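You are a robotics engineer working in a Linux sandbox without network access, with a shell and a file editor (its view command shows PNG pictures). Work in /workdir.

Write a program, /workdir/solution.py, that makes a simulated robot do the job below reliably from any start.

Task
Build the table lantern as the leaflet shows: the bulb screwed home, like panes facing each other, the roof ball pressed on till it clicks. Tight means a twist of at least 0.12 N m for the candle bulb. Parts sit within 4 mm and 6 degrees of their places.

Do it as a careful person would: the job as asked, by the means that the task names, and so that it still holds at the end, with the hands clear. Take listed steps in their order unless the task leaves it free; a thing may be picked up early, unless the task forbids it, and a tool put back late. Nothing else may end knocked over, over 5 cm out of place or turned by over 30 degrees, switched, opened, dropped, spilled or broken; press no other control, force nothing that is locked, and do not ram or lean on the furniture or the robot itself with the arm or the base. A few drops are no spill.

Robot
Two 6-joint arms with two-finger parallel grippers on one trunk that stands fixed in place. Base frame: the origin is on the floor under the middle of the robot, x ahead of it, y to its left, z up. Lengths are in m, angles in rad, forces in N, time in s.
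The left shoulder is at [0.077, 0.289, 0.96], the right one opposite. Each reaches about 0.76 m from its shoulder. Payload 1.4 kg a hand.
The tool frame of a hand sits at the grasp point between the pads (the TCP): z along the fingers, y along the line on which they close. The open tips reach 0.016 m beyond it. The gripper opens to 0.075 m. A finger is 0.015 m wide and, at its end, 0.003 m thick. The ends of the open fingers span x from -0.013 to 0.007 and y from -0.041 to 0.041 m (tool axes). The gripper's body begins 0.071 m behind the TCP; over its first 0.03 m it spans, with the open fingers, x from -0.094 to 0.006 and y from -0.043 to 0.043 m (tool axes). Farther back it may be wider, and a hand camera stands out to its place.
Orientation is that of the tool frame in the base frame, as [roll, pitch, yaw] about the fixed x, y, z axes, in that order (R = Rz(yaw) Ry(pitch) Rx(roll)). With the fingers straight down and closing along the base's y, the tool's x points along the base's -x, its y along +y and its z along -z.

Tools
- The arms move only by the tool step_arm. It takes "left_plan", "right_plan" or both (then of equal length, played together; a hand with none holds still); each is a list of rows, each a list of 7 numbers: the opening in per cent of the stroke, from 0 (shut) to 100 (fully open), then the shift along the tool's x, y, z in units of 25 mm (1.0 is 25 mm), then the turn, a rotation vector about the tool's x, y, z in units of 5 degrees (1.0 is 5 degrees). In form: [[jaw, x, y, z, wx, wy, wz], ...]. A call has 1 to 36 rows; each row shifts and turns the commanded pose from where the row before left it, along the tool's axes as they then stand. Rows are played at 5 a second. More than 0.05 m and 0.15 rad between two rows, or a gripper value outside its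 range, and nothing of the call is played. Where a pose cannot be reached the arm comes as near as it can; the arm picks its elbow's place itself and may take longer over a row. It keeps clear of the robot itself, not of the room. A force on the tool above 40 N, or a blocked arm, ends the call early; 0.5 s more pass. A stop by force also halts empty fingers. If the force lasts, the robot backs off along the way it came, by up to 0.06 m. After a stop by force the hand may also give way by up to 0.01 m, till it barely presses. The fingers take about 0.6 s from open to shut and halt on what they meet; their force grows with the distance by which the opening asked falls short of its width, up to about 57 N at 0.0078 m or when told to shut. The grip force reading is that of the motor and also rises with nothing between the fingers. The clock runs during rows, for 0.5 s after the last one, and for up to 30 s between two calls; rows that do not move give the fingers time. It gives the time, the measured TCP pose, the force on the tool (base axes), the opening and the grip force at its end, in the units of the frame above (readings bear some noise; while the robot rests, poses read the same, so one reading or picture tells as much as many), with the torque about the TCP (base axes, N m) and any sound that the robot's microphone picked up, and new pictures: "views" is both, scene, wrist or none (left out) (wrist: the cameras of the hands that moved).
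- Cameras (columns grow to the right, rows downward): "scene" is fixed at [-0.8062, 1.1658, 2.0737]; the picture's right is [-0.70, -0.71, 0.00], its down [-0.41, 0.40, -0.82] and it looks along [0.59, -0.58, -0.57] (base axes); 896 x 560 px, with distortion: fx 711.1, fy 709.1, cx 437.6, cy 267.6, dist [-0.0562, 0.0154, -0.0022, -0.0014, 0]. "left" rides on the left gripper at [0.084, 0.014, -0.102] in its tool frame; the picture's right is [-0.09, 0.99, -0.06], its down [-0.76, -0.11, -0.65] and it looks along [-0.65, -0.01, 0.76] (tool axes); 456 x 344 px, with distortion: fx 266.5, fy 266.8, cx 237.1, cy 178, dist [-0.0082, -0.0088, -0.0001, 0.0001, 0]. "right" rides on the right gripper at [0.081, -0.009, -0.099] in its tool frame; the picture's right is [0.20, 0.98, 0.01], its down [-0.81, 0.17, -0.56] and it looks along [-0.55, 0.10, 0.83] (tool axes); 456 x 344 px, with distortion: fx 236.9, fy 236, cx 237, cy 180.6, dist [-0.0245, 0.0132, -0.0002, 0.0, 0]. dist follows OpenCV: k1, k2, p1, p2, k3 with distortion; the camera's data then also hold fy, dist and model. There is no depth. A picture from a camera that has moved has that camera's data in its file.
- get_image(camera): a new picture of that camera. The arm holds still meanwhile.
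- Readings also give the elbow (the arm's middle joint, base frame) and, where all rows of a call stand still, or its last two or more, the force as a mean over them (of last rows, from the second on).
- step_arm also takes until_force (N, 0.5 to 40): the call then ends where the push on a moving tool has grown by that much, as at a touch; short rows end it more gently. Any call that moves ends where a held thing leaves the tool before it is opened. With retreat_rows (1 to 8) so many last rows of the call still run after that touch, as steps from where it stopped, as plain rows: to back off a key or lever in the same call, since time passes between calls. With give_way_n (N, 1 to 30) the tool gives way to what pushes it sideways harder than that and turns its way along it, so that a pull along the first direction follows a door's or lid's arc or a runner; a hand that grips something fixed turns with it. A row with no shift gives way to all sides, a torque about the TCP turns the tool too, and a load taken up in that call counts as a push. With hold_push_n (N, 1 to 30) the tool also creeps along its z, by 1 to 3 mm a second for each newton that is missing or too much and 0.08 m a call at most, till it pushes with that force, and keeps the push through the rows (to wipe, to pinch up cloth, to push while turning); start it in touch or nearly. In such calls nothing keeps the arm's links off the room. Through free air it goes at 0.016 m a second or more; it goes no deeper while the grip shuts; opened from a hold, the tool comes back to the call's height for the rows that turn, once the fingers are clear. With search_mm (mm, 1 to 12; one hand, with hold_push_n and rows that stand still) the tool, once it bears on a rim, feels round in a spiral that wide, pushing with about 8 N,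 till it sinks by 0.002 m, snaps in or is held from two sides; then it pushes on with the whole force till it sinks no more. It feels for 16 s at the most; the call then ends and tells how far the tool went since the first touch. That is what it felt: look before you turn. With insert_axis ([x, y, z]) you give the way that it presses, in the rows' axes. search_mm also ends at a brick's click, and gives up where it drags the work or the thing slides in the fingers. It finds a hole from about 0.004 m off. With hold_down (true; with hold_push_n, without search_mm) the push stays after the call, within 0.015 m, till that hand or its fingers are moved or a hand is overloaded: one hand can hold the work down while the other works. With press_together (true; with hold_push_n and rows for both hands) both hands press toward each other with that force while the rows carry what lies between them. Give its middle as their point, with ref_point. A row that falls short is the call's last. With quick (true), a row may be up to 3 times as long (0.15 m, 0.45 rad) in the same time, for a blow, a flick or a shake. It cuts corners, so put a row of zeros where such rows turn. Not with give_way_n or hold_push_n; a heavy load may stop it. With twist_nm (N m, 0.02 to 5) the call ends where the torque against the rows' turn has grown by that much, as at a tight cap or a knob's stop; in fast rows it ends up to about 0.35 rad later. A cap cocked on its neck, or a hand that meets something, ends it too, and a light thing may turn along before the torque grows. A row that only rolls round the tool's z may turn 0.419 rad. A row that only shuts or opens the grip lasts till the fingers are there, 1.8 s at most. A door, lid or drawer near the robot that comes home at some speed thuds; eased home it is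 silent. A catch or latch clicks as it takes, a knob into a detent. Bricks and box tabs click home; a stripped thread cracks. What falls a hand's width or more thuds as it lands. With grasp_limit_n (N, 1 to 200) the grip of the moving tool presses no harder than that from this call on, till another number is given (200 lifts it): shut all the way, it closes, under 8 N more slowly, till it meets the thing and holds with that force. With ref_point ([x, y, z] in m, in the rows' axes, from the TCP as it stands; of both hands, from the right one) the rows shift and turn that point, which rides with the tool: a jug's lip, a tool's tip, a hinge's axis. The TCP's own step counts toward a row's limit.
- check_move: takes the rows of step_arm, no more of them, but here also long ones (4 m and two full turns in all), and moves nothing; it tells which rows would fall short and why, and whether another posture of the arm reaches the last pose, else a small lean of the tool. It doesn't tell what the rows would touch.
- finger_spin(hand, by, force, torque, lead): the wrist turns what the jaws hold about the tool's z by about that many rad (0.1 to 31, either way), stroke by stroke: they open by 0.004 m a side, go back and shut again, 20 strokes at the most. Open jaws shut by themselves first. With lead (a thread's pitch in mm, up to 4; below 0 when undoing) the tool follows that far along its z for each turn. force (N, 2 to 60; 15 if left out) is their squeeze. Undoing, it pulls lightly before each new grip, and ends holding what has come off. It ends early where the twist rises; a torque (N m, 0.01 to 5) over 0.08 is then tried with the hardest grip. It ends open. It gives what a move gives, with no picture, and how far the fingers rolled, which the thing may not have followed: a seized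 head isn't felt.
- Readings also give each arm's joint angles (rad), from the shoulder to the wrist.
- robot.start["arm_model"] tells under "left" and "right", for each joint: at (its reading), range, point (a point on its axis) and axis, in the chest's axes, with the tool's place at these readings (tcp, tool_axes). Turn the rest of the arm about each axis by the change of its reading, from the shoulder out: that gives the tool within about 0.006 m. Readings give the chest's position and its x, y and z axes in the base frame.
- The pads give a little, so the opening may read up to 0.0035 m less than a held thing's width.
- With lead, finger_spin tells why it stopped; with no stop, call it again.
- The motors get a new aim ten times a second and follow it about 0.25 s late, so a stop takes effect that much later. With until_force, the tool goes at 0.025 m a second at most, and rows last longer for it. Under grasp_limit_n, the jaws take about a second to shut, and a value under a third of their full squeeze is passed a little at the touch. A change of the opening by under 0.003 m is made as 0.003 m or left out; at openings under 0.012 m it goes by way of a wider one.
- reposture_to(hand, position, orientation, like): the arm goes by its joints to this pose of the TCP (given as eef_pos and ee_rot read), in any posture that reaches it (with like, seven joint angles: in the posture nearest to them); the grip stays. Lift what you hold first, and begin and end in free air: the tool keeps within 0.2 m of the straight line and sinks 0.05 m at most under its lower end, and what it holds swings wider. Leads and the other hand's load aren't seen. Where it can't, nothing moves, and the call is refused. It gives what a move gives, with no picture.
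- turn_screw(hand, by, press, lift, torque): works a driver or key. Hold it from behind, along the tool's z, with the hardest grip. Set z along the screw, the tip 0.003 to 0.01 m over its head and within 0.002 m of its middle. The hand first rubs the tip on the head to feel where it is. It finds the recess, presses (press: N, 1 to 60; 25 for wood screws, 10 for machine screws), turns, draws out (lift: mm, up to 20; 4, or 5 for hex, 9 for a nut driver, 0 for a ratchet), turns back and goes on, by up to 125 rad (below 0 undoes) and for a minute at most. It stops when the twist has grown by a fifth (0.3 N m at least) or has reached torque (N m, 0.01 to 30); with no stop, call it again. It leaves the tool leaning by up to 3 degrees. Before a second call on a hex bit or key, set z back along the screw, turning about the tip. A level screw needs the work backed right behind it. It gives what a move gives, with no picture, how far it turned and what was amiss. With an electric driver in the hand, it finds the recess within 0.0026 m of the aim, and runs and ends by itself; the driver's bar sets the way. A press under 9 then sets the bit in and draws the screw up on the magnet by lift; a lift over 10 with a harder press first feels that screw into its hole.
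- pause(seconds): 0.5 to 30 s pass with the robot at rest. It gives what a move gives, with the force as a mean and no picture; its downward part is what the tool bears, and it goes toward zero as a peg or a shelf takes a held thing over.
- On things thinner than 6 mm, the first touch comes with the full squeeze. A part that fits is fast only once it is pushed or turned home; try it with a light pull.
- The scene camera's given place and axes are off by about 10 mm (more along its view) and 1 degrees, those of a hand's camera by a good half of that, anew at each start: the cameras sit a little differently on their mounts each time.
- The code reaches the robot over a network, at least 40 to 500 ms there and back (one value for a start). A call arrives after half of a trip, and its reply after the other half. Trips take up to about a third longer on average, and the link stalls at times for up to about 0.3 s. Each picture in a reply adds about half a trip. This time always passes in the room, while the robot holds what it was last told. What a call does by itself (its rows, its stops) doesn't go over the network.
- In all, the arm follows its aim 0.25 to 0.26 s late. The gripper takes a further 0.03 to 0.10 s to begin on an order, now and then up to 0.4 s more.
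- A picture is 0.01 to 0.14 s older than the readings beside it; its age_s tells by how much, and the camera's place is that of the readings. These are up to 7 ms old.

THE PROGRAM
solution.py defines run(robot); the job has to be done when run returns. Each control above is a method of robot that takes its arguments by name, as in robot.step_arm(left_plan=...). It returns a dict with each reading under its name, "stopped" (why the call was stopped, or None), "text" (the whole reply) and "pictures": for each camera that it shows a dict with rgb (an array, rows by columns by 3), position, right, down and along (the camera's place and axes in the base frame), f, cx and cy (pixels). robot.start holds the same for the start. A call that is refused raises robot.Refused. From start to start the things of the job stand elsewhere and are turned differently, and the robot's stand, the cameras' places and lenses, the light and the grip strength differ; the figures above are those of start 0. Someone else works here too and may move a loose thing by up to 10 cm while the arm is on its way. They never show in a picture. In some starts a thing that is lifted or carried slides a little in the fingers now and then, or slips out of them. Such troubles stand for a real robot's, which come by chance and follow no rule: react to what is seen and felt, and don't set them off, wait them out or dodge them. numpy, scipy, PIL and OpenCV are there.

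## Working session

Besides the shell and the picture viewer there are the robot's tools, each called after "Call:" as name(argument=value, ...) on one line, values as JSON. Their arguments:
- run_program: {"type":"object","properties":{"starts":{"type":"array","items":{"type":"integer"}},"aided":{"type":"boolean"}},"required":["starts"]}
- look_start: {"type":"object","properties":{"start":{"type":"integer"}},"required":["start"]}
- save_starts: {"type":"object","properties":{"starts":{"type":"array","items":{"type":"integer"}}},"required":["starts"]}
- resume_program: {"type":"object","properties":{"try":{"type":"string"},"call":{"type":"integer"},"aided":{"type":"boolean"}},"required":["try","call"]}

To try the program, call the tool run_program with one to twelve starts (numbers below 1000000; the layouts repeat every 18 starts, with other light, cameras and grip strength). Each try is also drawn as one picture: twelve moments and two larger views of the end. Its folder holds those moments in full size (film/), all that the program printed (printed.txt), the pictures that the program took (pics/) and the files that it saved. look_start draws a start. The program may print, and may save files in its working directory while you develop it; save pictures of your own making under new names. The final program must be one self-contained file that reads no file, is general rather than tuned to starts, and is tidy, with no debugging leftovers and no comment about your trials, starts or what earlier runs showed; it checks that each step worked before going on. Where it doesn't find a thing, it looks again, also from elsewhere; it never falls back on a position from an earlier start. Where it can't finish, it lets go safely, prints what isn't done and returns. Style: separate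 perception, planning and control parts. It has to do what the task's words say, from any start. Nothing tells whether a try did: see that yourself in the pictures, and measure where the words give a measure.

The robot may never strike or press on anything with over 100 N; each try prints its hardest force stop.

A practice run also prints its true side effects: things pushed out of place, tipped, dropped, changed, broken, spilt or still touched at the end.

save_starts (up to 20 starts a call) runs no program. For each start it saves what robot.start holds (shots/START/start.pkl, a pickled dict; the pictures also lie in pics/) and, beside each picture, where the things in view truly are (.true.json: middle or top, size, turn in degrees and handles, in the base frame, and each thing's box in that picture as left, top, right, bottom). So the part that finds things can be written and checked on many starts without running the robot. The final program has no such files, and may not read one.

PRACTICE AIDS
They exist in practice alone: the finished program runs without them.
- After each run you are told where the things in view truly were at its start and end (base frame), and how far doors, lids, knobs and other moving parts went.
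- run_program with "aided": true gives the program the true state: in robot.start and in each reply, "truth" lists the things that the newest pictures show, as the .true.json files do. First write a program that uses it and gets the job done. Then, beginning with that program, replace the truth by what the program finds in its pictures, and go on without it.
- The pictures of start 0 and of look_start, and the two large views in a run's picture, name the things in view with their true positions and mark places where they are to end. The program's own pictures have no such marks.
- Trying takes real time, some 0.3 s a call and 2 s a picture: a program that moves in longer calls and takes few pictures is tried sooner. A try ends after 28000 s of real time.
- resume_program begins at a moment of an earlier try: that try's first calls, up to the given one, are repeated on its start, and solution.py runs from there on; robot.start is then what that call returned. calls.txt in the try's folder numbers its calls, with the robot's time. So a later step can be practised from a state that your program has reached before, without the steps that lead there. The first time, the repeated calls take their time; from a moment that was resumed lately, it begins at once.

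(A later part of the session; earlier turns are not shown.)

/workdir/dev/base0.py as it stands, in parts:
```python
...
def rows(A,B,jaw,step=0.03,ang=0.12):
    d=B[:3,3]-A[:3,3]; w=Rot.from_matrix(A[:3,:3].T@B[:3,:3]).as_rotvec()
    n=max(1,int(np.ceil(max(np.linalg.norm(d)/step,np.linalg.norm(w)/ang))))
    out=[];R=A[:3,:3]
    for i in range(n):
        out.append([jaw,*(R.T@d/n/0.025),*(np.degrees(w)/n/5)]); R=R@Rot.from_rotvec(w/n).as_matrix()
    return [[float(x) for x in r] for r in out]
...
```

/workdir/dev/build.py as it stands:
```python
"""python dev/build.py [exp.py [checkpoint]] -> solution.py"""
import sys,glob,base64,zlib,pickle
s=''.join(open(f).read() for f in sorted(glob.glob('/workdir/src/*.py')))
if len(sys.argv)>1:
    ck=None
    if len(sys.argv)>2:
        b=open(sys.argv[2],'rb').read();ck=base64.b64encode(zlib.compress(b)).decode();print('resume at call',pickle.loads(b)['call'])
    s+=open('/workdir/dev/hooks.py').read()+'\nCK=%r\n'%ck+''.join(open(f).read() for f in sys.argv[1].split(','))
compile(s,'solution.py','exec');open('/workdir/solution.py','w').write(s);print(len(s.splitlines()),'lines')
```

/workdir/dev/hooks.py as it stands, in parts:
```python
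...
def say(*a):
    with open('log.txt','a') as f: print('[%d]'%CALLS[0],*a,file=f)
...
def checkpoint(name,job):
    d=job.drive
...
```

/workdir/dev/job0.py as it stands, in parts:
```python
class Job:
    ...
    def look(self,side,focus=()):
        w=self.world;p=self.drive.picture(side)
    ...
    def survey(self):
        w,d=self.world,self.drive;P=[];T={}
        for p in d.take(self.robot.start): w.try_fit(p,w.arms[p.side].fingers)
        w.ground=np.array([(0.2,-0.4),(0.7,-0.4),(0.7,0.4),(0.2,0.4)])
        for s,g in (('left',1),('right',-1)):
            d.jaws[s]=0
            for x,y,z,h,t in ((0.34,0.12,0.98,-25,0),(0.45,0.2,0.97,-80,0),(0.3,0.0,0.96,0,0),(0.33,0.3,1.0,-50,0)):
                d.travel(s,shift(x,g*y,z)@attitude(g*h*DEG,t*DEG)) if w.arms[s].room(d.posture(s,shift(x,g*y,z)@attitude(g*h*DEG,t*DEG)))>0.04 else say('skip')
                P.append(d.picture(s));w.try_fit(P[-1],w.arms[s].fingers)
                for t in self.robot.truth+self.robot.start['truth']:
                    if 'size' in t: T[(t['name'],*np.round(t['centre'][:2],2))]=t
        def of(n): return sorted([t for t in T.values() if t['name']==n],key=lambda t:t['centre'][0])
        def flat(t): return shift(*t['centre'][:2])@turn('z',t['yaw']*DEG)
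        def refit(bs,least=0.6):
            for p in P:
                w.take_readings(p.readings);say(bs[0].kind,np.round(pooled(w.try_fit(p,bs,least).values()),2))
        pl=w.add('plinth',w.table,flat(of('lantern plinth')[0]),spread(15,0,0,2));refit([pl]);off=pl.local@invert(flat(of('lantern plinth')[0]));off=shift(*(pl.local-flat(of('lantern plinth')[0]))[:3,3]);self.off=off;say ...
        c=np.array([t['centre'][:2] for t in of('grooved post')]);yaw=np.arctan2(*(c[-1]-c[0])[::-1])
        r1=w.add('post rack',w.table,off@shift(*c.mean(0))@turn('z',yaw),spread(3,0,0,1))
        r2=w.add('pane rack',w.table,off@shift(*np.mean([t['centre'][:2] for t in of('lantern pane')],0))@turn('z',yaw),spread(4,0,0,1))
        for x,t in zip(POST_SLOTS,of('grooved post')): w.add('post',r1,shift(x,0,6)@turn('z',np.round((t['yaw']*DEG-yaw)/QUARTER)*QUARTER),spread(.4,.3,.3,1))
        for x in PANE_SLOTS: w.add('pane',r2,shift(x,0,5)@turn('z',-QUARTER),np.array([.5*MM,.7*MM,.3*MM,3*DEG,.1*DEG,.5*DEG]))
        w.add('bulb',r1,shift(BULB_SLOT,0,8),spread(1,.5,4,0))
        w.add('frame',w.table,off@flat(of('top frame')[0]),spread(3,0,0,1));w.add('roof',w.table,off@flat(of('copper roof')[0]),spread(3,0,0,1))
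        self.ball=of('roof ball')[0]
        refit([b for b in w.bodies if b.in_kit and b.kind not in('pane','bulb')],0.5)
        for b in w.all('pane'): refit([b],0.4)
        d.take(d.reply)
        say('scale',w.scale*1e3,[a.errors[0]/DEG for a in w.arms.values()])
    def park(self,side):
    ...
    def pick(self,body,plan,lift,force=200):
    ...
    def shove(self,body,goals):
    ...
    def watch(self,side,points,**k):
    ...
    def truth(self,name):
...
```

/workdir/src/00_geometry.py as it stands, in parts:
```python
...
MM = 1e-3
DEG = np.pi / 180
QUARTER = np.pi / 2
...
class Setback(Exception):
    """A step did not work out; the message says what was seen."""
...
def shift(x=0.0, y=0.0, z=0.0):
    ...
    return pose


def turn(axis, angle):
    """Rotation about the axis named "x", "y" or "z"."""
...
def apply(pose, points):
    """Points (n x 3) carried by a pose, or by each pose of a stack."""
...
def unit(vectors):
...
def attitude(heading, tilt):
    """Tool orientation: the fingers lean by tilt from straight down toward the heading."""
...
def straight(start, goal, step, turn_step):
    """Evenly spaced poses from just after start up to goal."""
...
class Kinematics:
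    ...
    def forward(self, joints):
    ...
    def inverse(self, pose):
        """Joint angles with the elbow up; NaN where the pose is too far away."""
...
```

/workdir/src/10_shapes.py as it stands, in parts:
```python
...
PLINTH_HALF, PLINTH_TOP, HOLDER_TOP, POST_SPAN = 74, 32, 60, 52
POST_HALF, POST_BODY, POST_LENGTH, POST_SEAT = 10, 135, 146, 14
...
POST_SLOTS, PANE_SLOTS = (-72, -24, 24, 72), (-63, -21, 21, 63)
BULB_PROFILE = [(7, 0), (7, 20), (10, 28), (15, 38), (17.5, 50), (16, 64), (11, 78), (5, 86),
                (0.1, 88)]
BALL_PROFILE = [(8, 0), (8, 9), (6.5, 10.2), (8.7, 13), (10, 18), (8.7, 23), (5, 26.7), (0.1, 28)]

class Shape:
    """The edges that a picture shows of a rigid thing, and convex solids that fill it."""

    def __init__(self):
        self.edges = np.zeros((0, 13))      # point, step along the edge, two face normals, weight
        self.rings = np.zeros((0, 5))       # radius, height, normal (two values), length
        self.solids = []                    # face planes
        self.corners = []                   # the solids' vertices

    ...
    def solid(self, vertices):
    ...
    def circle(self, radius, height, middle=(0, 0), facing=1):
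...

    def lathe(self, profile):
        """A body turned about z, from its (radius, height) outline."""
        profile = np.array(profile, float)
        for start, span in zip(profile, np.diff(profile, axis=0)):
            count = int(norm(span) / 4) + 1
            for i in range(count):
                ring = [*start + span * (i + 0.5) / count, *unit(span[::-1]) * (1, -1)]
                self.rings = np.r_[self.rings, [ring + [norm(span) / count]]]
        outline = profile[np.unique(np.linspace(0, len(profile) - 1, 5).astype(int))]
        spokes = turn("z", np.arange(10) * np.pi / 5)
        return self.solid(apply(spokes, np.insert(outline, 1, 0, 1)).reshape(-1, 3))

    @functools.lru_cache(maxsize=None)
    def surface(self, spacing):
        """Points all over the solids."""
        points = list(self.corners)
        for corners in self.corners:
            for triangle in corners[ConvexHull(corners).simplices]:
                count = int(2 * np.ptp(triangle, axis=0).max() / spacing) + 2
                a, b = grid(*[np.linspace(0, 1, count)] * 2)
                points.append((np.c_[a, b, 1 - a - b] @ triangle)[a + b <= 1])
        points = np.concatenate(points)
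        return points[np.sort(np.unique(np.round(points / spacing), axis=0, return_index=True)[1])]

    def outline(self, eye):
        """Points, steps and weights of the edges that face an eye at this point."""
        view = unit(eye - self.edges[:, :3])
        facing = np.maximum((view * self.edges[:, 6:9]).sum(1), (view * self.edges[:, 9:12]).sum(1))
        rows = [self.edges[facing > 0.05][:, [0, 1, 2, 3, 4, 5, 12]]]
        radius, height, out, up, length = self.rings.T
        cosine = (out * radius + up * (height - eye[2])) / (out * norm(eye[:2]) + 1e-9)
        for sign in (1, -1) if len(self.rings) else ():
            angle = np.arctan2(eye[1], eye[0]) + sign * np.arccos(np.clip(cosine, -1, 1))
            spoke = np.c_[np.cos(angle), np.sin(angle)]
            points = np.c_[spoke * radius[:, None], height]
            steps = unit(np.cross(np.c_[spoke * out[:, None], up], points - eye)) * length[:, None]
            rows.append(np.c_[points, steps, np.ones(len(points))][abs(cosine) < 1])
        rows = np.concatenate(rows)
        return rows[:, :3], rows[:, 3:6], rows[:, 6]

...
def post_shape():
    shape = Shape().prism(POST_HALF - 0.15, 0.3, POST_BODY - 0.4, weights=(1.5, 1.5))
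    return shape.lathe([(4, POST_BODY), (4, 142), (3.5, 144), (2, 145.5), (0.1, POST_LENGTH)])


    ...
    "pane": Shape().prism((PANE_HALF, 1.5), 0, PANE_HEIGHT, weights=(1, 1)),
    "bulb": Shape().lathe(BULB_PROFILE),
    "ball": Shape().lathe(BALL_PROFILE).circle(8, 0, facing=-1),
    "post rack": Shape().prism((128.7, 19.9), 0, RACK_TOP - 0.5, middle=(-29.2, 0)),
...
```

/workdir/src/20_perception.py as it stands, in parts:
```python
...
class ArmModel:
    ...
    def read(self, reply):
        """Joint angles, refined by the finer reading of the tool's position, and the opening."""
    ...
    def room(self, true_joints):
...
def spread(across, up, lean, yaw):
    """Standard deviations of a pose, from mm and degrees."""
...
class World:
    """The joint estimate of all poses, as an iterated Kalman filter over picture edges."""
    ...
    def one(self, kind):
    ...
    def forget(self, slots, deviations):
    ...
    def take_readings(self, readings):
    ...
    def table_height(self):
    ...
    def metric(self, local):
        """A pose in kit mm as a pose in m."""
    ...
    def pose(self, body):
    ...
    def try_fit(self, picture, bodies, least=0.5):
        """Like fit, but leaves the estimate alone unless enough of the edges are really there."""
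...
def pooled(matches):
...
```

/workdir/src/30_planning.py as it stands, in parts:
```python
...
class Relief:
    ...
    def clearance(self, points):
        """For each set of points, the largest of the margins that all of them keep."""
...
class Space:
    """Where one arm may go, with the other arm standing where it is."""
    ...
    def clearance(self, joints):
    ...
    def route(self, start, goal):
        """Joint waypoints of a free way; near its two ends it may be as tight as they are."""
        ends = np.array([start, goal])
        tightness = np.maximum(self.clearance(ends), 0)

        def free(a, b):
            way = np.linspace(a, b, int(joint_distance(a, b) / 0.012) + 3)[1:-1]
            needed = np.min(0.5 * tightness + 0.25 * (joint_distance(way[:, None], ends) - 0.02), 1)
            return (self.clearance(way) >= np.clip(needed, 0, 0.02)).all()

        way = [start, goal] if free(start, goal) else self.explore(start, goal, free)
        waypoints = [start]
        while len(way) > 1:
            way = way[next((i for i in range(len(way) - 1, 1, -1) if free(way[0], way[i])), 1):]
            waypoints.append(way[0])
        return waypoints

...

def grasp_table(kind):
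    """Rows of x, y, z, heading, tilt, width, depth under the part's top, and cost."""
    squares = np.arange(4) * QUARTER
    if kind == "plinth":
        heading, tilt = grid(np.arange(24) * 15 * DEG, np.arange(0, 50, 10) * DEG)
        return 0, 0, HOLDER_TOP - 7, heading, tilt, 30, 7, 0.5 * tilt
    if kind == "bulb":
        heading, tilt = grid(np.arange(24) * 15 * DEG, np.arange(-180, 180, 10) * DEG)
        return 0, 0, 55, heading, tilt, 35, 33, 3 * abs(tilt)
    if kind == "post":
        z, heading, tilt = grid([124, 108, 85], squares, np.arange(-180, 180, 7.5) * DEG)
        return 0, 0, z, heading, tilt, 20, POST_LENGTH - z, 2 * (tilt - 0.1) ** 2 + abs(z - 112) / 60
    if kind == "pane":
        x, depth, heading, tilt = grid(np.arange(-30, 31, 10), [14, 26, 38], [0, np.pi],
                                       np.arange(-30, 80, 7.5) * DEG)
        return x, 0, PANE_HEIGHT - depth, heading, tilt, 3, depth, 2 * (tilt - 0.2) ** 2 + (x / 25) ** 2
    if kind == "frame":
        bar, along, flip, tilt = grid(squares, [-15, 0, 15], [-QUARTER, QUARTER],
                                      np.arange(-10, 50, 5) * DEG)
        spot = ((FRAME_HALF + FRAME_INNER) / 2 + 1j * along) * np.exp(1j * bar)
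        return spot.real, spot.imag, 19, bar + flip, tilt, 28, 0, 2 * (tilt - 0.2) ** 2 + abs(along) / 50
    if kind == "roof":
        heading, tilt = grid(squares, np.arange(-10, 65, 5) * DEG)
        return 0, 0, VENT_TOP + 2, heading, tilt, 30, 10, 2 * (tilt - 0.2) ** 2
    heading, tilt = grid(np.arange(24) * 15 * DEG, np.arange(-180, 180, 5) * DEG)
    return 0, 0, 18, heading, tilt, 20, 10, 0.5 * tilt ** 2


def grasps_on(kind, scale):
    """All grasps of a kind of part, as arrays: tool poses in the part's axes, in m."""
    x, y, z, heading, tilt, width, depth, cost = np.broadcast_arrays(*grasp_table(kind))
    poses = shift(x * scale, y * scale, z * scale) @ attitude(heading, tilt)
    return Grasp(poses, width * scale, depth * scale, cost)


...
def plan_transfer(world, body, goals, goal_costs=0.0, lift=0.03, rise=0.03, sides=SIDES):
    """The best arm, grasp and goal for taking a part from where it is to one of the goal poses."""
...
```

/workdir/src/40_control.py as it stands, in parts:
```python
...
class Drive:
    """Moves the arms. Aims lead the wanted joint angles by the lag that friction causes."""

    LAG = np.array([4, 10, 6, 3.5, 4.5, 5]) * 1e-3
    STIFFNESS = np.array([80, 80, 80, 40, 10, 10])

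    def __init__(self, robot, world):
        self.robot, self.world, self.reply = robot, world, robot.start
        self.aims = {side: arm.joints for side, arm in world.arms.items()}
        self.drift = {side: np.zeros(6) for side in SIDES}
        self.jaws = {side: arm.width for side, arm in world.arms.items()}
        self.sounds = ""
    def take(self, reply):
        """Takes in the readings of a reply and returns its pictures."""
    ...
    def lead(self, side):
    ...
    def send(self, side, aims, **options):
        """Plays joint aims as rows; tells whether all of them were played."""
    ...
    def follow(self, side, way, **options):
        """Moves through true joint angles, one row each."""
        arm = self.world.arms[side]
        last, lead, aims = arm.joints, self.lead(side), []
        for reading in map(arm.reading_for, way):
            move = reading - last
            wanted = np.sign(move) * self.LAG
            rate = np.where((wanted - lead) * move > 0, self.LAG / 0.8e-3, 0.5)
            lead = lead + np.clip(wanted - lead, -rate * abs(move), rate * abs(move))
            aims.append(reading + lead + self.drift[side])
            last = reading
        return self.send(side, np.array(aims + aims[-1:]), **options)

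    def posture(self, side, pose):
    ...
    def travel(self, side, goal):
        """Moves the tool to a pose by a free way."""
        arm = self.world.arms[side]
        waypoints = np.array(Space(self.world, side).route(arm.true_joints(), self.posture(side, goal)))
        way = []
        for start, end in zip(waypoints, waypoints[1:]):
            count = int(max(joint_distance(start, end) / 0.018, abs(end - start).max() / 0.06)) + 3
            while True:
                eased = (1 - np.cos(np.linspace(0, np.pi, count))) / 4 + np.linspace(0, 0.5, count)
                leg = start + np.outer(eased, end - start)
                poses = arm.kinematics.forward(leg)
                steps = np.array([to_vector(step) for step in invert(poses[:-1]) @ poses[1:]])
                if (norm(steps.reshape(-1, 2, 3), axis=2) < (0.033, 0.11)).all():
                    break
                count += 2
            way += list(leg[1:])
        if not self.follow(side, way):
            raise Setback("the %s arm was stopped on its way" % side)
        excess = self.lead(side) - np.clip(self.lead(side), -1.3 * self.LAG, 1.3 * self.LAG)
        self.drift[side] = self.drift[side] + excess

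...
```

View /workdir/dev/a.png

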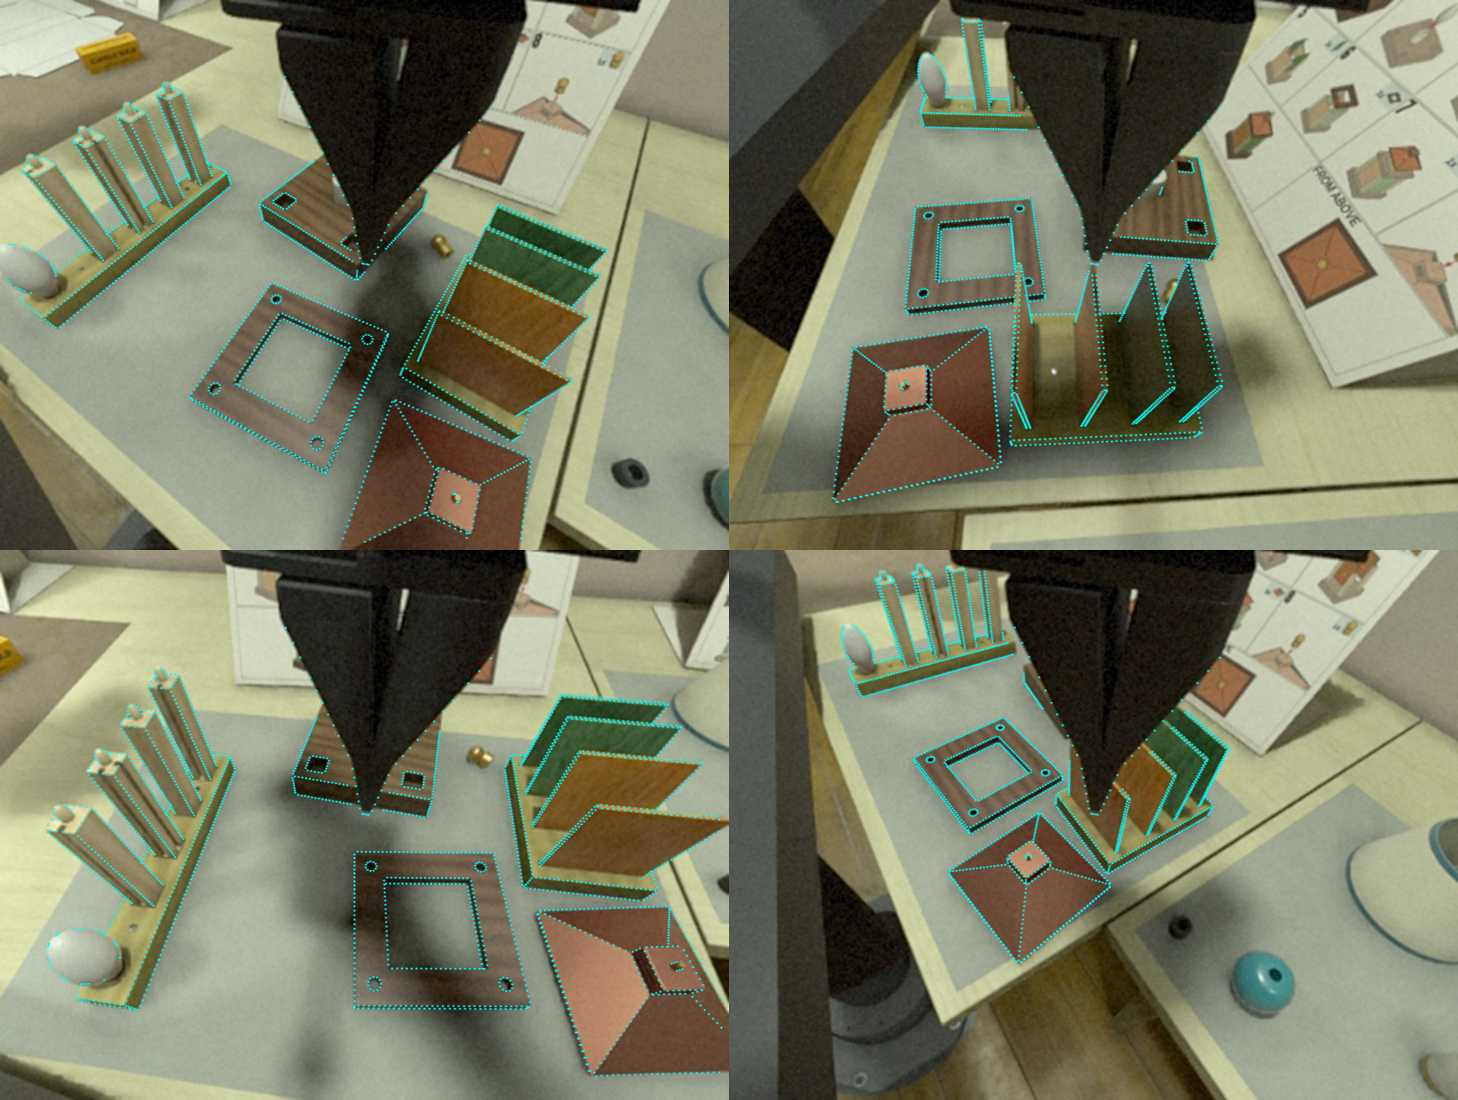

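```bash
cd /workdir && python - <<'E'
p='src/10_shapes.py';s=open(p).read()
a=s.index('BULB_PROFILE');b=s.index('class Shape')
s=s[:a]+'''BULB_RADIUS, BULB_MIDDLE, BULB_LENGTH = 17.3, 57.5, 88
BALL_RADIUS, BALL_MIDDLE, COLLAR_RADIUS = 10, 18, 8
GROOVE_HALF, GROOVE_FLOOR = 2.4, 4.5


'''+s[b:]
s=s.replace('''self.rings = np.zeros((0, 5))       # radius, height, normal (two values), length''','''self.rings = np.zeros((0, 4))       # radius, height, outward and upward part of the normal''')
a=s.index('    def lathe');b=s.index('    @functools')
s=s[:a]+'''    def lathe(self, profile):
        """A convex body turned about z, from its (radius, height) outline."""
        profile = np.array(profile, float)
        for start, span in zip(profile, np.diff(profile, axis=0)):
            count = int(norm(span) / 3) + 1
            for i in range(count):
                ring = [*start + span * (i + 0.5) / count, *unit(span[::-1]) * (1, -1)]
                self.rings = np.r_[self.rings, [ring]]
        outline = profile[np.unique(np.linspace(0, len(profile) - 1, 6).astype(int))]
        spokes = turn("z", np.arange(10) * np.pi / 5)
        return self.solid(apply(spokes, np.insert(outline, 1, 0, 1)).reshape(-1, 3))

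    def dome(self, radius, middle, top, bottom):
        """The part of an upright spheroid above a height."""
        angles = np.linspace(np.arcsin((bottom - middle) / (top - middle)), 1.55, int(6 * radius))
        return self.lathe(np.c_[radius * np.cos(angles), middle + (top - middle) * np.sin(angles)])

'''+s[b:]
s=s.replace("radius, height, out, up, length = self.rings.T","radius, height, out, up = self.rings.T")
s=s.replace('''            steps = unit(np.cross(np.c_[spoke * out[:, None], up], points - eye)) * length[:, None]
            rows.append(np.c_[points, steps, np.ones(len(points))][abs(cosine) < 1])
''','''            steps = 2.5 * unit(np.cross(np.c_[spoke * out[:, None], up], points - eye))
            contour = np.c_[points, steps, np.ones(len(points))][abs(cosine) < 1]
            rows.append(thinned(contour, 3))
''')
s=s.replace('''        points = np.concatenate(points)
        return points[np.sort(np.unique(np.round(points / spacing), axis=0, return_index=True)[1])]
''','''        return thinned(np.concatenate(points), spacing)
''')
s=s.replace('''class Shape:''','''def thinned(rows, spacing):
    """Keeps the first of the rows that begin with nearly the same point."""
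    keys = np.round(rows[:, :3] / spacing) @ (1, 1e3, 1e6)
    return rows[np.sort(np.unique(keys, return_index=True)[1])]


class Shape:''')
s=s.replace('''Shape().lathe(BULB_PROFILE)''','''Shape().lathe([(4, 0), (6.8, 4), (6.8, 19)]).lathe([(8, 19), (8.5, 31)])
                   .dome(BULB_RADIUS, BULB_MIDDLE, BULB_LENGTH, 31)''')
s=s.replace('''Shape().lathe(BALL_PROFILE).circle(8, 0, facing=-1)''','''Shape().lathe([(COLLAR_RADIUS, 0), (COLLAR_RADIUS, 9)]).circle(COLLAR_RADIUS, 0, facing=-1)
                   .dome(BALL_RADIUS, BALL_MIDDLE, BALL_MIDDLE + BALL_RADIUS, 10.5)''')
s=s.replace('''    return shape.lathe([(4, POST_BODY), (4, 142), (3.5, 144), (2, 145.5), (0.1, POST_LENGTH)])''','''    return shape.lathe([(4, POST_BODY), (4, 142), (3.5, 144), (2, 145.5), (0.1, POST_LENGTH)])''')
open(p,'w').write(s)
p='dev/job0.py';s=open(p).read()
s=s.replace("        d.take(d.reply)\n","""        w0=World(self.robot.start);n=len(w0.covariance)
        w.covariance[:]=0;w.covariance[:n,:n]=w0.covariance
        for b in w.bodies:
            if b.in_kit: w.forget(b.slots,spread(5,0,0,1) if b.parent is w.table else spread(.4,.3,1,1))
        for p in d.take(self.robot.start)[:0]+P:
            w.take_readings(p.readings);w.try_fit(p,w.arms[p.side].fingers);say(np.round(pooled(w.try_fit(p,[b for b in w.bodies if b.in_kit and b.kind!='bulb']).values()),2))
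""")
s=s.replace("w.take_readings(p.readings);say(bs[0].kind,np.round(pooled(w.try_fit(p,bs,least).values()),2))","w.take_readings(p.readings);w.try_fit(p,bs,least)")
open(p,'w').write(s)
p='src/30_planning.py';s=open(p).read()
s=s.replace("return 0, 0, 55, heading, tilt, 35, 33, 3 * abs(tilt)","return 0, 0, BULB_MIDDLE, heading, tilt, 35, 31, 20 * abs(tilt)")
open(p,'w').write(s)
p='src/40_control.py';s=open(p).read()
s=s.replace("        return self.send(side, np.array(aims + aims[-1:]), **options)","""        aims[:0] = np.linspace(self.aims[side], aims[0], 5 if len(aims) < 3 else 3)[1:-1]
        return self.send(side, np.array(aims + aims[-1:]), **options)""")
s=s.replace("LAG = np.array([4, 10, 6, 3.5, 4.5, 5]) * 1e-3","LAG = np.array([3, 8, 5, 3, 4, 4]) * 1e-3").replace("-1.3 * self.LAG, 1.3 * self.LAG","-1.8 * self.LAG, 1.8 * self.LAG")
open(p,'w').write(s)
E
cat > dev/e2.py <<'E'
def experiment(job,w,d):
    job.survey();checkpoint('survey',job)
    job.park('left');job.park('right');z=w.table_height()
    job.shove(w.one('frame'),shift(0.36,0.33,z)@turn('z',np.arange(8)*45*DEG))
    job.shove(w.one('plinth'),shift(0.35,-0.01,z)@turn('z',np.arange(4)*QUARTER));checkpoint('plinth',job)
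    b,pl=w.one("bulb"),w.one("plinth")
    B=np.array(job.ball['centre'])+job.off[:3,3];B[2]=z+0.01
    d.jaws['left']=0.04
    for h,t,dz in ((-80,0,0.05),(-45,0,0.06),(-10,0,0.06),(-120,0,0.05),(-80,25,0.03)):
        G=shift(*B)@shift(z=dz)@attitude(h*DEG,t*DEG)
        try: d.travel('left',G);job.look('left')
        except Setback as e: say(e)
    job.park('left')
    X=w.pose(pl)@shift(0,-0.055,PLINTH_TOP*w.scale+0.026)
    for h,t in ((40,0),(90,30)):
        G=shift(*X[:3,3])@attitude(h*DEG,t*DEG)
        if Space(w,'right').clearance(d.posture('right',G)[None])[0]<0.003: say('tight');continue
        d.travel('right',G);job.look('right')
        k=w.arms['right'].kinematics;A=k.forward(d.aims['right'])
        for dz in (8,16,24,34,44,54,34,16,0):
            d.send('right',k.inverse(straight(k.forward(d.aims['right']),shift(z=-dz*MM)@A,0.004,1)));say('lead',d.lead('right')*1e3)
    job.look('right',[pl]);job.park('right')
    L=shift(z=HOLDER_TOP)@turn("z",np.arange(24)*15*DEG);plan=plan_transfer(w,b,w.pose(pl)@w.metric(L));job.pick(b,plan,0.035,15)
    G=shift(*w.pose(pl)[:3,3])@shift(z=(HOLDER_TOP+BULB_MIDDLE+20)*w.scale)
    d.travel("left",G@attitude(-20*DEG,0))
    for h,e in ((-20,30),(-75,30),(0,15)):
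        job.park('right')
        d.travel('left',G@attitude(h*DEG,0));job.look('left',[b])
        job.watch('right',apply(w.pose(b),np.array([(0,0,-3),(0,0,-10)])*w.scale),elevation=e*DEG,near=0.17)
        job.look('right',[b]);job.truth('bulb')
    checkpoint('bulb',job)
E
python dev/build.py dev/job0.py,dev/e2.py; cat > dev/log.sh <<'E'
#!/bin/sh
# last run's log
cut -c1-${W:-200} $(ls -d /workdir/runs/* | tail -1)/log.txt
E
chmod +x dev/log.sh
```

```text
1319 lines
```

Call:
run_program(starts=[0], aided=true)

```text
start 0: the program ran to its end; ended at 66 s after 19 calls; force stops 0; side effects: none; picture: runs/010_start0/film.png
truly, at the start (base frame, m): lantern plinth middle [0.515, 0.046, 0.767], turned -87.0 degrees; grooved post middle [0.29, 0.185, 0.814], turned -82.0 degrees; grooved post middle [0.335, 0.191, 0.814], turned 8.0 degrees; grooved post middle [0.381, 0.198, 0.814], turned -172.0 degrees; grooved post middle [0.426, 0.205, 0.814], turned -82.0 degrees; lantern pane middle [0.414, -0.176, 0.799], turned -82.0 degrees; lantern pane middle [0.459, -0.169, 0.799], turned -82.0 degrees; lantern pane middle [0.499, -0.163, 0.799], turned -82.0 degrees; lantern pane middle [0.533, -0.158, 0.799], turned -82.0 degrees; top frame middle [0.337, -0.049, 0.745], turned -75.0 degrees; copper roof middle [0.332, -0.208, 0.768], turned -73.0 degrees; roof ball middle [0.544, -0.073, 0.748], turned -45.0 degrees; brass foot cup middle [0.466, -0.509, 0.745], turned -66.0 degrees; glazed ball middle [0.481, -0.382, 0.761], turned -35.0 degrees; black neck sleeve middle [0.447, -0.311, 0.746], turned -115.0 degrees; brass-footed lampholder middle [0.582, -0.503, 0.76], turned 94.0 degrees
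truly, at the end (base frame, m): lantern plinth middle [0.515, 0.046, 0.767], turned -87.0 degrees; grooved post middle [0.29, 0.185, 0.814], turned -82.0 degrees; grooved post middle [0.335, 0.191, 0.814], turned 8.0 degrees; grooved post middle [0.381, 0.198, 0.814], turned -172.0 degrees; grooved post middle [0.426, 0.205, 0.814], turned -82.0 degrees; lantern pane middle [0.414, -0.176, 0.799], turned -82.0 degrees; lantern pane middle [0.459, -0.169, 0.799], turned -82.0 degrees; top frame middle [0.337, -0.049, 0.745], turned -75.0 degrees; copper roof middle [0.332, -0.208, 0.768], turned -73.0 degrees; candle bulb middle [0.23, 0.176, 0.788], turned 98.0 degrees; roof ball middle [0.544, -0.073, 0.748], turned -45.0 degrees; black neck sleeve middle [0.447, -0.311, 0.746], turned -115.0 degrees; glazed ball middle [0.481, -0.382, 0.761], turned -35.0 degrees; brass foot cup middle [0.466, -0.509, 0.745], turned -66.0 degrees; brass-footed lampholder middle [0.582, -0.503, 0.76], turned 94.0 degrees; bulb packet middle [0.523, 0.606, 0.756], turned -8.0 degrees
```

```bash
cd /workdir; dev/log.sh | grep 'grasp err'; W=150 dev/log.sh | sed -n '/CHECKPOINT plinth/,$p'
```

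```text
(no output)
```

```bash
cd /workdir && W=150 dev/log.sh | tail -26
```

```text
[17] [  0.95 555.6 ]
[17] [  0.9  931.61]
[17] [  0.91 393.04]
[17] [  0.91 799.72]
[17] [  0.9  620.94]
[17] [  0.91 956.54]
[17] [  0.85 511.35]
[17] scale 0.9554566237016444 [array([-1.22, -0.21, -0.62,  2.7 , -1.08, -3.24]), array([ 1.42, -1.2 ,  0.02, -1.31, -0.56, -3.34])]
[17] CHECKPOINT survey
[18]    . step_arm l 11  t63 [ 288.3  358.6 1018. ] [2.4, 0.0, 1.8] [-0.05, -0.01, -0.01] w0.0 43.5
[19]    . step_arm r 12  t66 [ 272.8 -365.4 1019.9] [2.9, 0.8, 1.7] [0.0, -0.06, -0.04] w0.0 36.3
[19] Traceback (most recent call last):
  File "solution.py", line 1287, in run
    try: experiment(job,job.world,job.drive)
         ~~~~~~~~~~^^^^^^^^^^^^^^^^^^^^^^^^^
  File "solution.py", line 1292, in experiment
    job.shove(w.one('frame'),shift(0.36,0.33,z)@turn('z',np.arange(8)*45*DEG))
    ~~~~~~~~~^^^^^^^^^^^^^^^^^^^^^^^^^^^^^^^^^^^^^^^^^^^^^^^^^^^^^^^^^^^^^^^^^
  File "solution.py", line 1277, in shove
    self.pick(body,plan,0.025);d.travel(side,shift(z=0.025)@goal@invert(body.local));w.loosen(body,spread(1,1,1,1));self.look(side,[body]);say('in han
    ~~~~~~~~~^^^^^^^^^^^^^^^^^
  File "solution.py", line 1252, in pick
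    w,d,side,g=self.world,self.drive,plan.side,plan.grasp;arm=w.arms[side]
                                                              ~~~~~~^^^^^^
KeyError: None
```

```bash
cd /workdir && python - <<'E'
p='src/30_planning.py';s=open(p).read()
s=s.replace("def grasp_table(kind):","def grasp_table(kind, scale):").replace("grasp_table(kind))","grasp_table(kind, scale))")
s=s.replace("        return spot.real, spot.imag, 19, bar","        z = (3 + 16 * np.cos(tilt) + 6 * abs(np.sin(tilt))) * MM / scale\n        return spot.real, spot.imag, z, bar")
open(p,'w').write(s)
E
sed -i 's/    job.survey();checkpoint(.survey.,job)/    pass/' dev/e2.py; python dev/build.py dev/job0.py,dev/e2.py runs/010_start0/ck_survey.pkl
```

```text
resume at call 17
1320 lines
```

Call:
resume_program(try="010_start0", call=17, aided=true)

```text
start 0: the program ran to its end; ended at 162 s after 39 calls; force stops 0; side effects: none; picture: runs/011_start0/film.png
truly, at the start (base frame, m): lantern plinth middle [0.515, 0.046, 0.767], turned -87.0 degrees; grooved post middle [0.29, 0.185, 0.814], turned -82.0 degrees; grooved post middle [0.335, 0.191, 0.814], turned 8.0 degrees; grooved post middle [0.381, 0.198, 0.814], turned -172.0 degrees; grooved post middle [0.426, 0.205, 0.814], turned -82.0 degrees; lantern pane middle [0.414, -0.176, 0.799], turned -82.0 degrees; lantern pane middle [0.459, -0.169, 0.799], turned -82.0 degrees; lantern pane middle [0.499, -0.163, 0.799], turned -82.0 degrees; lantern pane middle [0.533, -0.158, 0.799], turned -82.0 degrees; top frame middle [0.337, -0.049, 0.745], turned -75.0 degrees; copper roof middle [0.332, -0.208, 0.768], turned -73.0 degrees; roof ball middle [0.544, -0.073, 0.748], turned -45.0 degrees; brass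 foot cup middle [0.466, -0.509, 0.745], turned -66.0 degrees; glazed ball middle [0.481, -0.382, 0.761], turned -35.0 degrees; black neck sleeve middle [0.447, -0.311, 0.746], turned -115.0 degrees; brass-footed lampholder middle [0.582, -0.503, 0.76], turned 94.0 degrees
truly, at the end (base frame, m): lantern plinth middle [0.351, -0.014, 0.767], turned -2.0 degrees; grooved post middle [0.29, 0.185, 0.814], turned -82.0 degrees; grooved post middle [0.335, 0.191, 0.814], turned 8.0 degrees; grooved post middle [0.381, 0.198, 0.814], turned -172.0 degrees; grooved post middle [0.426, 0.205, 0.814], turned -82.0 degrees; lantern pane middle [0.414, -0.176, 0.799], turned -82.0 degrees; lantern pane middle [0.459, -0.169, 0.799], turned -82.0 degrees; lantern pane middle [0.499, -0.163, 0.799], turned -82.0 degrees; lantern pane middle [0.533, -0.158, 0.799], turned -82.0 degrees; top frame middle [0.367, 0.324, 0.745], turned -1.0 degrees; copper roof middle [0.332, -0.208, 0.768], turned -73.0 degrees; candle bulb middle [0.23, 0.176, 0.788], turned 98.0 degrees; roof ball middle [0.544, -0.073, 0.748], turned -45.0 degrees; black neck sleeve middle [0.447, -0.311, 0.746], turned -115.0 degrees; glazed ball middle [0.481, -0.382, 0.761], turned -35.0 degrees; brass foot cup middle [0.466, -0.509, 0.745], turned -66.0 degrees
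```

```bash
cd /workdir; dev/log.sh | grep 'grasp err\|PICK'; W=150 dev/log.sh | sed -n '/CHECKPOINT plinth/,$p'; dev/log.sh | tail -4
```

```text
[19] PICK frame left 4.598190850093686 [ -0.  -51.7  20.1   0.  160.   -0. ] tilt 20.026676930824124
[24] grasp err [ 1.3 -0.4 -1.3 -0.1  0.1 -0.2]
[25] grasp err [ 1.9 -0.5 -0.4  0.3  0.  -0.1]
[26] grasp err [-1.2  0.1 -0.3 -0.2 -0.1  0.3]
[39] PICK plinth left 0.8669717971162075 [  0.    0.   50.8  68.9 166.3  -0. ] tilt 0.5724932647160144
[44] grasp err [-0.4  0.3  0.6 -0.2  0.1 -0.2]
[56] CHECKPOINT plinth
[56] Traceback (most recent call last):
  File "solution.py", line 1288, in run
    try: experiment(job,job.world,job.drive)
         ~~~~~~~~~~^^^^^^^^^^^^^^^^^^^^^^^^^
  File "solution.py", line 1296, in experiment
    B=np.array(job.ball['centre'])+job.off[:3,3];B[2]=z+0.01
               ^^^^^^^^
AttributeError: 'Job' object has no attribute 'ball'

    B=np.array(job.ball['centre'])+job.off[:3,3];B[2]=z+0.01
               ^^^^^^^^
AttributeError: 'Job' object has no attribute 'ball'
```

```bash
cd /workdir && sed -i "s/B=np.array(job.ball.*/B=np.array([0.54,-0.075,z+0.01])/; /job.shove/d; s/    job.park('left');job.park('right');z=/    z=/" dev/e2.py; python dev/build.py dev/job0.py,dev/e2.py runs/011_start0/ck_plinth.pkl; tail -2 runs/011_start0/calls.txt
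```

```text
resume at call 56
1318 lines
55 156.9 s step_arm
56 161.9 s step_arm
```

Call:
resume_program(try="011_start0", call=56, aided=true)

```text
start 0: the program ran to its end; ended at 162 s after 0 calls; force stops 0; side effects: none; picture: runs/012_start0/film.png
truly, at the start (base frame, m): lantern plinth middle [0.515, 0.046, 0.767], turned -87.0 degrees; grooved post middle [0.29, 0.185, 0.814], turned -82.0 degrees; grooved post middle [0.335, 0.191, 0.814], turned 8.0 degrees; grooved post middle [0.381, 0.198, 0.814], turned -172.0 degrees; grooved post middle [0.426, 0.205, 0.814], turned -82.0 degrees; lantern pane middle [0.414, -0.176, 0.799], turned -82.0 degrees; lantern pane middle [0.459, -0.169, 0.799], turned -82.0 degrees; lantern pane middle [0.499, -0.163, 0.799], turned -82.0 degrees; lantern pane middle [0.533, -0.158, 0.799], turned -82.0 degrees; top frame middle [0.337, -0.049, 0.745], turned -75.0 degrees; copper roof middle [0.332, -0.208, 0.768], turned -73.0 degrees; roof ball middle [0.544, -0.073, 0.748], turned -45.0 degrees; brass foot cup middle [0.466, -0.509, 0.745], turned -66.0 degrees; glazed ball middle [0.481, -0.382, 0.761], turned -35.0 degrees; black neck sleeve middle [0.447, -0.311, 0.746], turned -115.0 degrees; brass-footed lampholder middle [0.582, -0.503, 0.76], turned 94.0 degrees
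truly, at the end (base frame, m): lantern plinth middle [0.351, -0.014, 0.767], turned -2.0 degrees; grooved post middle [0.29, 0.185, 0.814], turned -82.0 degrees; grooved post middle [0.335, 0.191, 0.814], turned 8.0 degrees; grooved post middle [0.381, 0.198, 0.814], turned -172.0 degrees; grooved post middle [0.426, 0.205, 0.814], turned -82.0 degrees; lantern pane middle [0.414, -0.176, 0.799], turned -82.0 degrees; lantern pane middle [0.459, -0.169, 0.799], turned -82.0 degrees; top frame middle [0.367, 0.324, 0.745], turned -1.0 degrees; copper roof middle [0.332, -0.208, 0.768], turned -73.0 degrees; candle bulb middle [0.23, 0.176, 0.788], turned 98.0 degrees; roof ball middle [0.544, -0.073, 0.748], turned -45.0 degrees; black neck sleeve middle [0.447, -0.311, 0.746], turned -115.0 degrees; glazed ball middle [0.481, -0.382, 0.761], turned -35.0 degrees; brass foot cup middle [0.466, -0.509, 0.745], turned -66.0 degrees; brass-footed lampholder middle [0.582, -0.503, 0.76], turned 94.0 degrees; bulb packet middle [0.523, 0.606, 0.756], turned -8.0 degrees
```

```bash
cd /workdir; W=150 dev/log.sh
```

```text
[56] Traceback (most recent call last):
  File "solution.py", line 1288, in run
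    try: experiment(job,job.world,job.drive)
         ~~~~~~~~~~^^^^^^^^^^^^^^^^^^^^^^^^^
  File "solution.py", line 1298, in experiment
    try: d.travel('left',G);job.look('left')
         ~~~~~~~~^^^^^^^^^^
  File "solution.py", line 1129, in travel
    waypoints = np.array(Space(self.world, side).route(arm.true_joints(), self.posture(side, goal)))
                         ~~~~~~~~~~~~~~~~~~~~~~~~~~~~~^^^^^^^^^^^^^^^^^^^^^^^^^^^^^^^^^^^^^^^^^^^^^
  File "solution.py", line 908, in route
    way = [start, goal] if free(start, goal) else self.explore(start, goal, free)
                           ~~~~^^^^^^^^^^^^^
  File "solution.py", line 904, in free
    way = np.linspace(a, b, int(joint_distance(a, b) / 0.012) + 3)[1:-1]
                            ~~~^^^^^^^^^^^^^^^^^^^^^^^^^^^^^^
ValueError: cannot convert float NaN to integer
```

```bash
cd /workdir && python - <<'E'
p='src/30_planning.py';s=open(p).read()
s=s.replace('''        ends = np.array([start, goal])
''','''        if self.arm.room(goal) <= 0.03:
            raise Setback("out of the %s arm's reach" % self.arm.side)
        ends = np.array([start, goal])
''')
open(p,'w').write(s)
E
sed -i 's/((-80,0,0.05),(-45,0,0.06),(-10,0,0.06),(-120,0,0.05),(-80,25,0.03))/((-80,25,0.05),(-45,25,0.06),(-10,25,0.06),(10,35,0.04),(-80,35,0.04))/' dev/e2.py; python dev/build.py dev/job0.py,dev/e2.py runs/011_start0/ck_plinth.pkl
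```

```text
resume at call 56
1320 lines
```

Call:
resume_program(try="011_start0", call=56, aided=true)

```text
start 0: the program ran to its end; ended at 215 s after 26 calls; force stops 0; side effects: none; picture: runs/013_start0/film.png
truly, at the start (base frame, m): lantern plinth middle [0.515, 0.046, 0.767], turned -87.0 degrees; grooved post middle [0.29, 0.185, 0.814], turned -82.0 degrees; grooved post middle [0.335, 0.191, 0.814], turned 8.0 degrees; grooved post middle [0.381, 0.198, 0.814], turned -172.0 degrees; grooved post middle [0.426, 0.205, 0.814], turned -82.0 degrees; lantern pane middle [0.414, -0.176, 0.799], turned -82.0 degrees; lantern pane middle [0.459, -0.169, 0.799], turned -82.0 degrees; lantern pane middle [0.499, -0.163, 0.799], turned -82.0 degrees; lantern pane middle [0.533, -0.158, 0.799], turned -82.0 degrees; top frame middle [0.337, -0.049, 0.745], turned -75.0 degrees; copper roof middle [0.332, -0.208, 0.768], turned -73.0 degrees; roof ball middle [0.544, -0.073, 0.748], turned -45.0 degrees; brass foot cup middle [0.466, -0.509, 0.745], turned -66.0 degrees; glazed ball middle [0.481, -0.382, 0.761], turned -35.0 degrees; black neck sleeve middle [0.447, -0.311, 0.746], turned -115.0 degrees; brass-footed lampholder middle [0.582, -0.503, 0.76], turned 94.0 degrees
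truly, at the end (base frame, m): lantern plinth middle [0.351, -0.014, 0.767], turned -2.0 degrees; grooved post middle [0.29, 0.185, 0.814], turned -82.0 degrees; grooved post middle [0.335, 0.191, 0.814], turned 8.0 degrees; grooved post middle [0.381, 0.198, 0.814], turned -172.0 degrees; grooved post middle [0.426, 0.205, 0.814], turned -82.0 degrees; lantern pane middle [0.414, -0.176, 0.799], turned -82.0 degrees; top frame middle [0.367, 0.324, 0.745], turned -1.0 degrees; copper roof middle [0.332, -0.208, 0.768], turned -73.0 degrees; candle bulb middle [0.23, 0.176, 0.788], turned 98.0 degrees; roof ball middle [0.544, -0.073, 0.748], turned -45.0 degrees; glazed ball middle [0.481, -0.382, 0.761], turned -35.0 degrees; leaflet middle [0.736, 0.072, 0.871], turned -77.0 degrees; bulb packet middle [0.523, 0.606, 0.756], turned -8.0 degrees
```

```bash
cd /workdir; W=150 dev/log.sh
```

```text
[56] out of the left arm's reach
[56] out of the left arm's reach
[56] out of the left arm's reach
[56] out of the left arm's reach
[56] out of the left arm's reach
[57]    . step_arm l 6  t164 [ 283.9  356.1 1026.1] [-0.2, -0.7, 2.1] [0.03, 0.05, -0.01] w41.0 0.0
[58]    . step_arm r 20  t169 [ 319.9 -208.   919.4] [-2.9, -1.8, -1.0] [-0.04, 0.02, 0.08] w0.0 37.1
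[59]    . step_arm r 20  t174 [348.1 -75.1 797.5] [-1.6, -2.2, 0.6] [0.03, 0.02, -0.01] w0.0 36.3
[60] look right plinth 0.90/261 post rack 0.98/47 pane rack 0.96/75 post 0.90/17 post 0.77/14 post 0.60/3 pane 0.68/48 pane 0.94/42 pane 0.90/33 pane 
[61]    . step_arm r 3  t176 [351.3 -73.4 791.7] [0.0, -0.9, 2.3] [0.01, 0.05, 0.02] w0.0 36.2
[61] lead [ 5.1  10.42  9.39 -2.73  5.02  6.7 ]
[62]    . step_arm r 3  t178 [351.4 -73.2 786.2] [-1.7, -1.8, 5.1] [0.1, -0.01, 0.04] w0.0 36.9
[62] lead [  5.09  14.43  13.38 -10.77   5.02   4.7 ]
[63]    . step_arm r 3  t179 [351.4 -73.3 785.9] [0.3, -1.6, 6.9] [0.03, 0.0, 0.0] w0.0 36.8
[63] lead [  5.2   30.69  19.77 -33.83   4.97   4.71]
[64]    . step_arm r 3  t180 [351.5 -73.4 785.5] [-1.6, -0.7, 10.4] [0.01, 0.03, -0.01] w0.0 36.6
[64] lead [  5.39  50.81  26.73 -61.32   4.89   4.73]
[65]    . step_arm r 3  t182 [351.6 -73.4 785.1] [-3.9, -2.9, 15.8] [-0.02, -0.04, -0.01] w0.0 36.7
[65] lead [  5.48  69.8   35.44 -91.88   4.85   4.74]
[66]    . step_arm r 3  t183 [351.4 -73.1 784.9] [-3.9, -3.7, 20.4] [0.08, -0.07, 0.01] w0.0 36.6
[66] lead [   4.98   90.11   43.16 -122.84    5.07    4.68]
[67]    . step_arm r 5  t185 [351.5 -73.2 785.7] [0.6, 1.2, 12.3] [0.01, 0.0, 0.0] w0.0 36.5
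[67] lead [  5.17  46.9   33.67 -68.43   4.99   4.71]
[68]    . step_arm r 5  t187 [351.1 -73.1 786.5] [4.1, 2.4, 4.8] [0.03, 0.04, 0.02] w0.0 36.3
[68] lead [  4.72  11.19  18.62 -17.     5.19   4.66]
[69]    . step_arm r 4  t188 [347.9 -76.2 788.7] [2.8, 1.2, -2.0] [0.06, 0.02, -0.04] w0.0 37.1
[69] lead [  5.27 -17.29   3.83   8.41   4.94   6.73]
[70]    . step_arm r 24  t194 [378.  -89.3 923.5] [3.5, 2.8, 0.3] [-0.04, 0.01, -0.06] w0.0 37.1
[71]    . step_arm r 23  t200 [351.7 -73.7 797.9] [-3.3, -0.8, 0.7] [-0.03, 0.0, 0.06] w0.0 36.5
[72] look right plinth 0.85/249 post rack 0.94/43 pane rack 0.65/20 post 0.97/16 pane 0.90/29 frame 0.97/3 roof 0.95/14
[73]    . step_arm r 3  t202 [353.8 -72.5 791.9] [0.9, 0.4, 1.6] [-0.03, 0.06, 0.06] w0.0 36.1
[73] lead [ 1.39  5.29 16.72 -8.88  2.52  5.2 ]
[74]    . step_arm r 3  t203 [355.1 -71.6 784.3] [-1.0, 0.0, 2.3] [0.0, 0.04, 0.06] w0.0 36.6
[74] lead [ 1.38  5.67 18.88 -7.57  2.47  3.28]
[75]    . step_arm r 3  t205 [355.5 -71.8 782.6] [-0.8, -1.0, 7.2] [-0.07, -0.1, 0.07] w0.0 36.6
[75] lead [  2.36  22.69  24.29 -28.26   2.49   3.17]
[76]    . step_arm r 3  t206 [355.4 -71.4 782.1] [-5.1, -4.3, 14.5] [-0.13, -0.01, 0.0] w0.0 36.4
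[76] lead [  4.77  49.93  28.61 -56.75   9.33  -6.78]
[77]    . step_arm r 3  t207 [355.1 -70.4 781.9] [-4.5, -4.4, 20.7] [-0.06, -0.08, 0.08] w0.0 37.1
[77] lead [  9.71  77.43  34.03 -88.68  25.31 -13.74]
[78]    . step_arm r 3  t209 [355.5 -70.2 781.1] [-6.8, -9.5, 27.5] [-0.01, -0.07, 0.08] w0.0 36.6
[78] lead [  17.12  103.22   37.63 -116.28   41.13  -22.72]
[79]    . step_arm r 5  t211 [355.5 -70.5 782.1] [-1.3, -3.6, 14.6] [-0.03, 0.03, -0.06] w0.0 37.2
[79] lead [ 18.34  46.22  28.   -48.94  41.45 -20.82]
[80]    . step_arm r 5  t212 [355.4 -70.3 782.7] [0.1, 0.4, 0.8] [0.1, -0.01, -0.02] w0.0 36.9
[80] lead [ 11.61  -1.66  15.12  10.99  29.35 -11.76]
[81]    . step_arm r 4  t214 [349.7 -76.8 789.6] [0.0, -0.7, -2.3] [0.08, 0.03, 0.03] w0.0 36.2
[81] lead [  9.45 -17.64   2.74   7.02   9.47  -6.73]
[82] look right post rack 0.90/36 pane rack 0.85/27 post 0.87/7 pane 0.94/27 roof 0.97/27 plinth 0.88/235
[82] Traceback (most recent call last):
  File "solution.py", line 1290, in run
    try: experiment(job,job.world,job.drive)
         ~~~~~~~~~~^^^^^^^^^^^^^^^^^^^^^^^^^
  File "solution.py", line 1311, in experiment
    job.look('right',[pl]);job.park('right')
                           ~~~~~~~~^^^^^^^^^
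  File "solution.py", line 1253, in park
    self.drive.travel(side,shift(0.28,0.36 if side=='left' else -0.36,1.02)@attitude((-40 if side=='left' else 40)*DEG,0))
    ~~~~~~~~~~~~~~~~~^^^^^^^^^^^^^^^^^^^^^^^^^^^^^^^^^^^^^^^^^^^^^^^^^^^^^^^^^^^^^^^^^^^^^^^^^^^^^^^^^^^^^^^^^^^^^^^^^^^^^
  File "solution.py", line 1131, in travel
    waypoints = np.array(Space(self.world, side).route(arm.true_joints(), self.posture(side, goal)))
                         ~~~~~~~~~~~~~~~~~~~~~~~~~~~~~^^^^^^^^^^^^^^^^^^^^^^^^^^^^^^^^^^^^^^^^^^^^^
  File "solution.py", line 901, in route
    raise Setback("out of the %s arm's reach" % self.arm.side)
<run_path>.Setback: out of the right arm's reach
```

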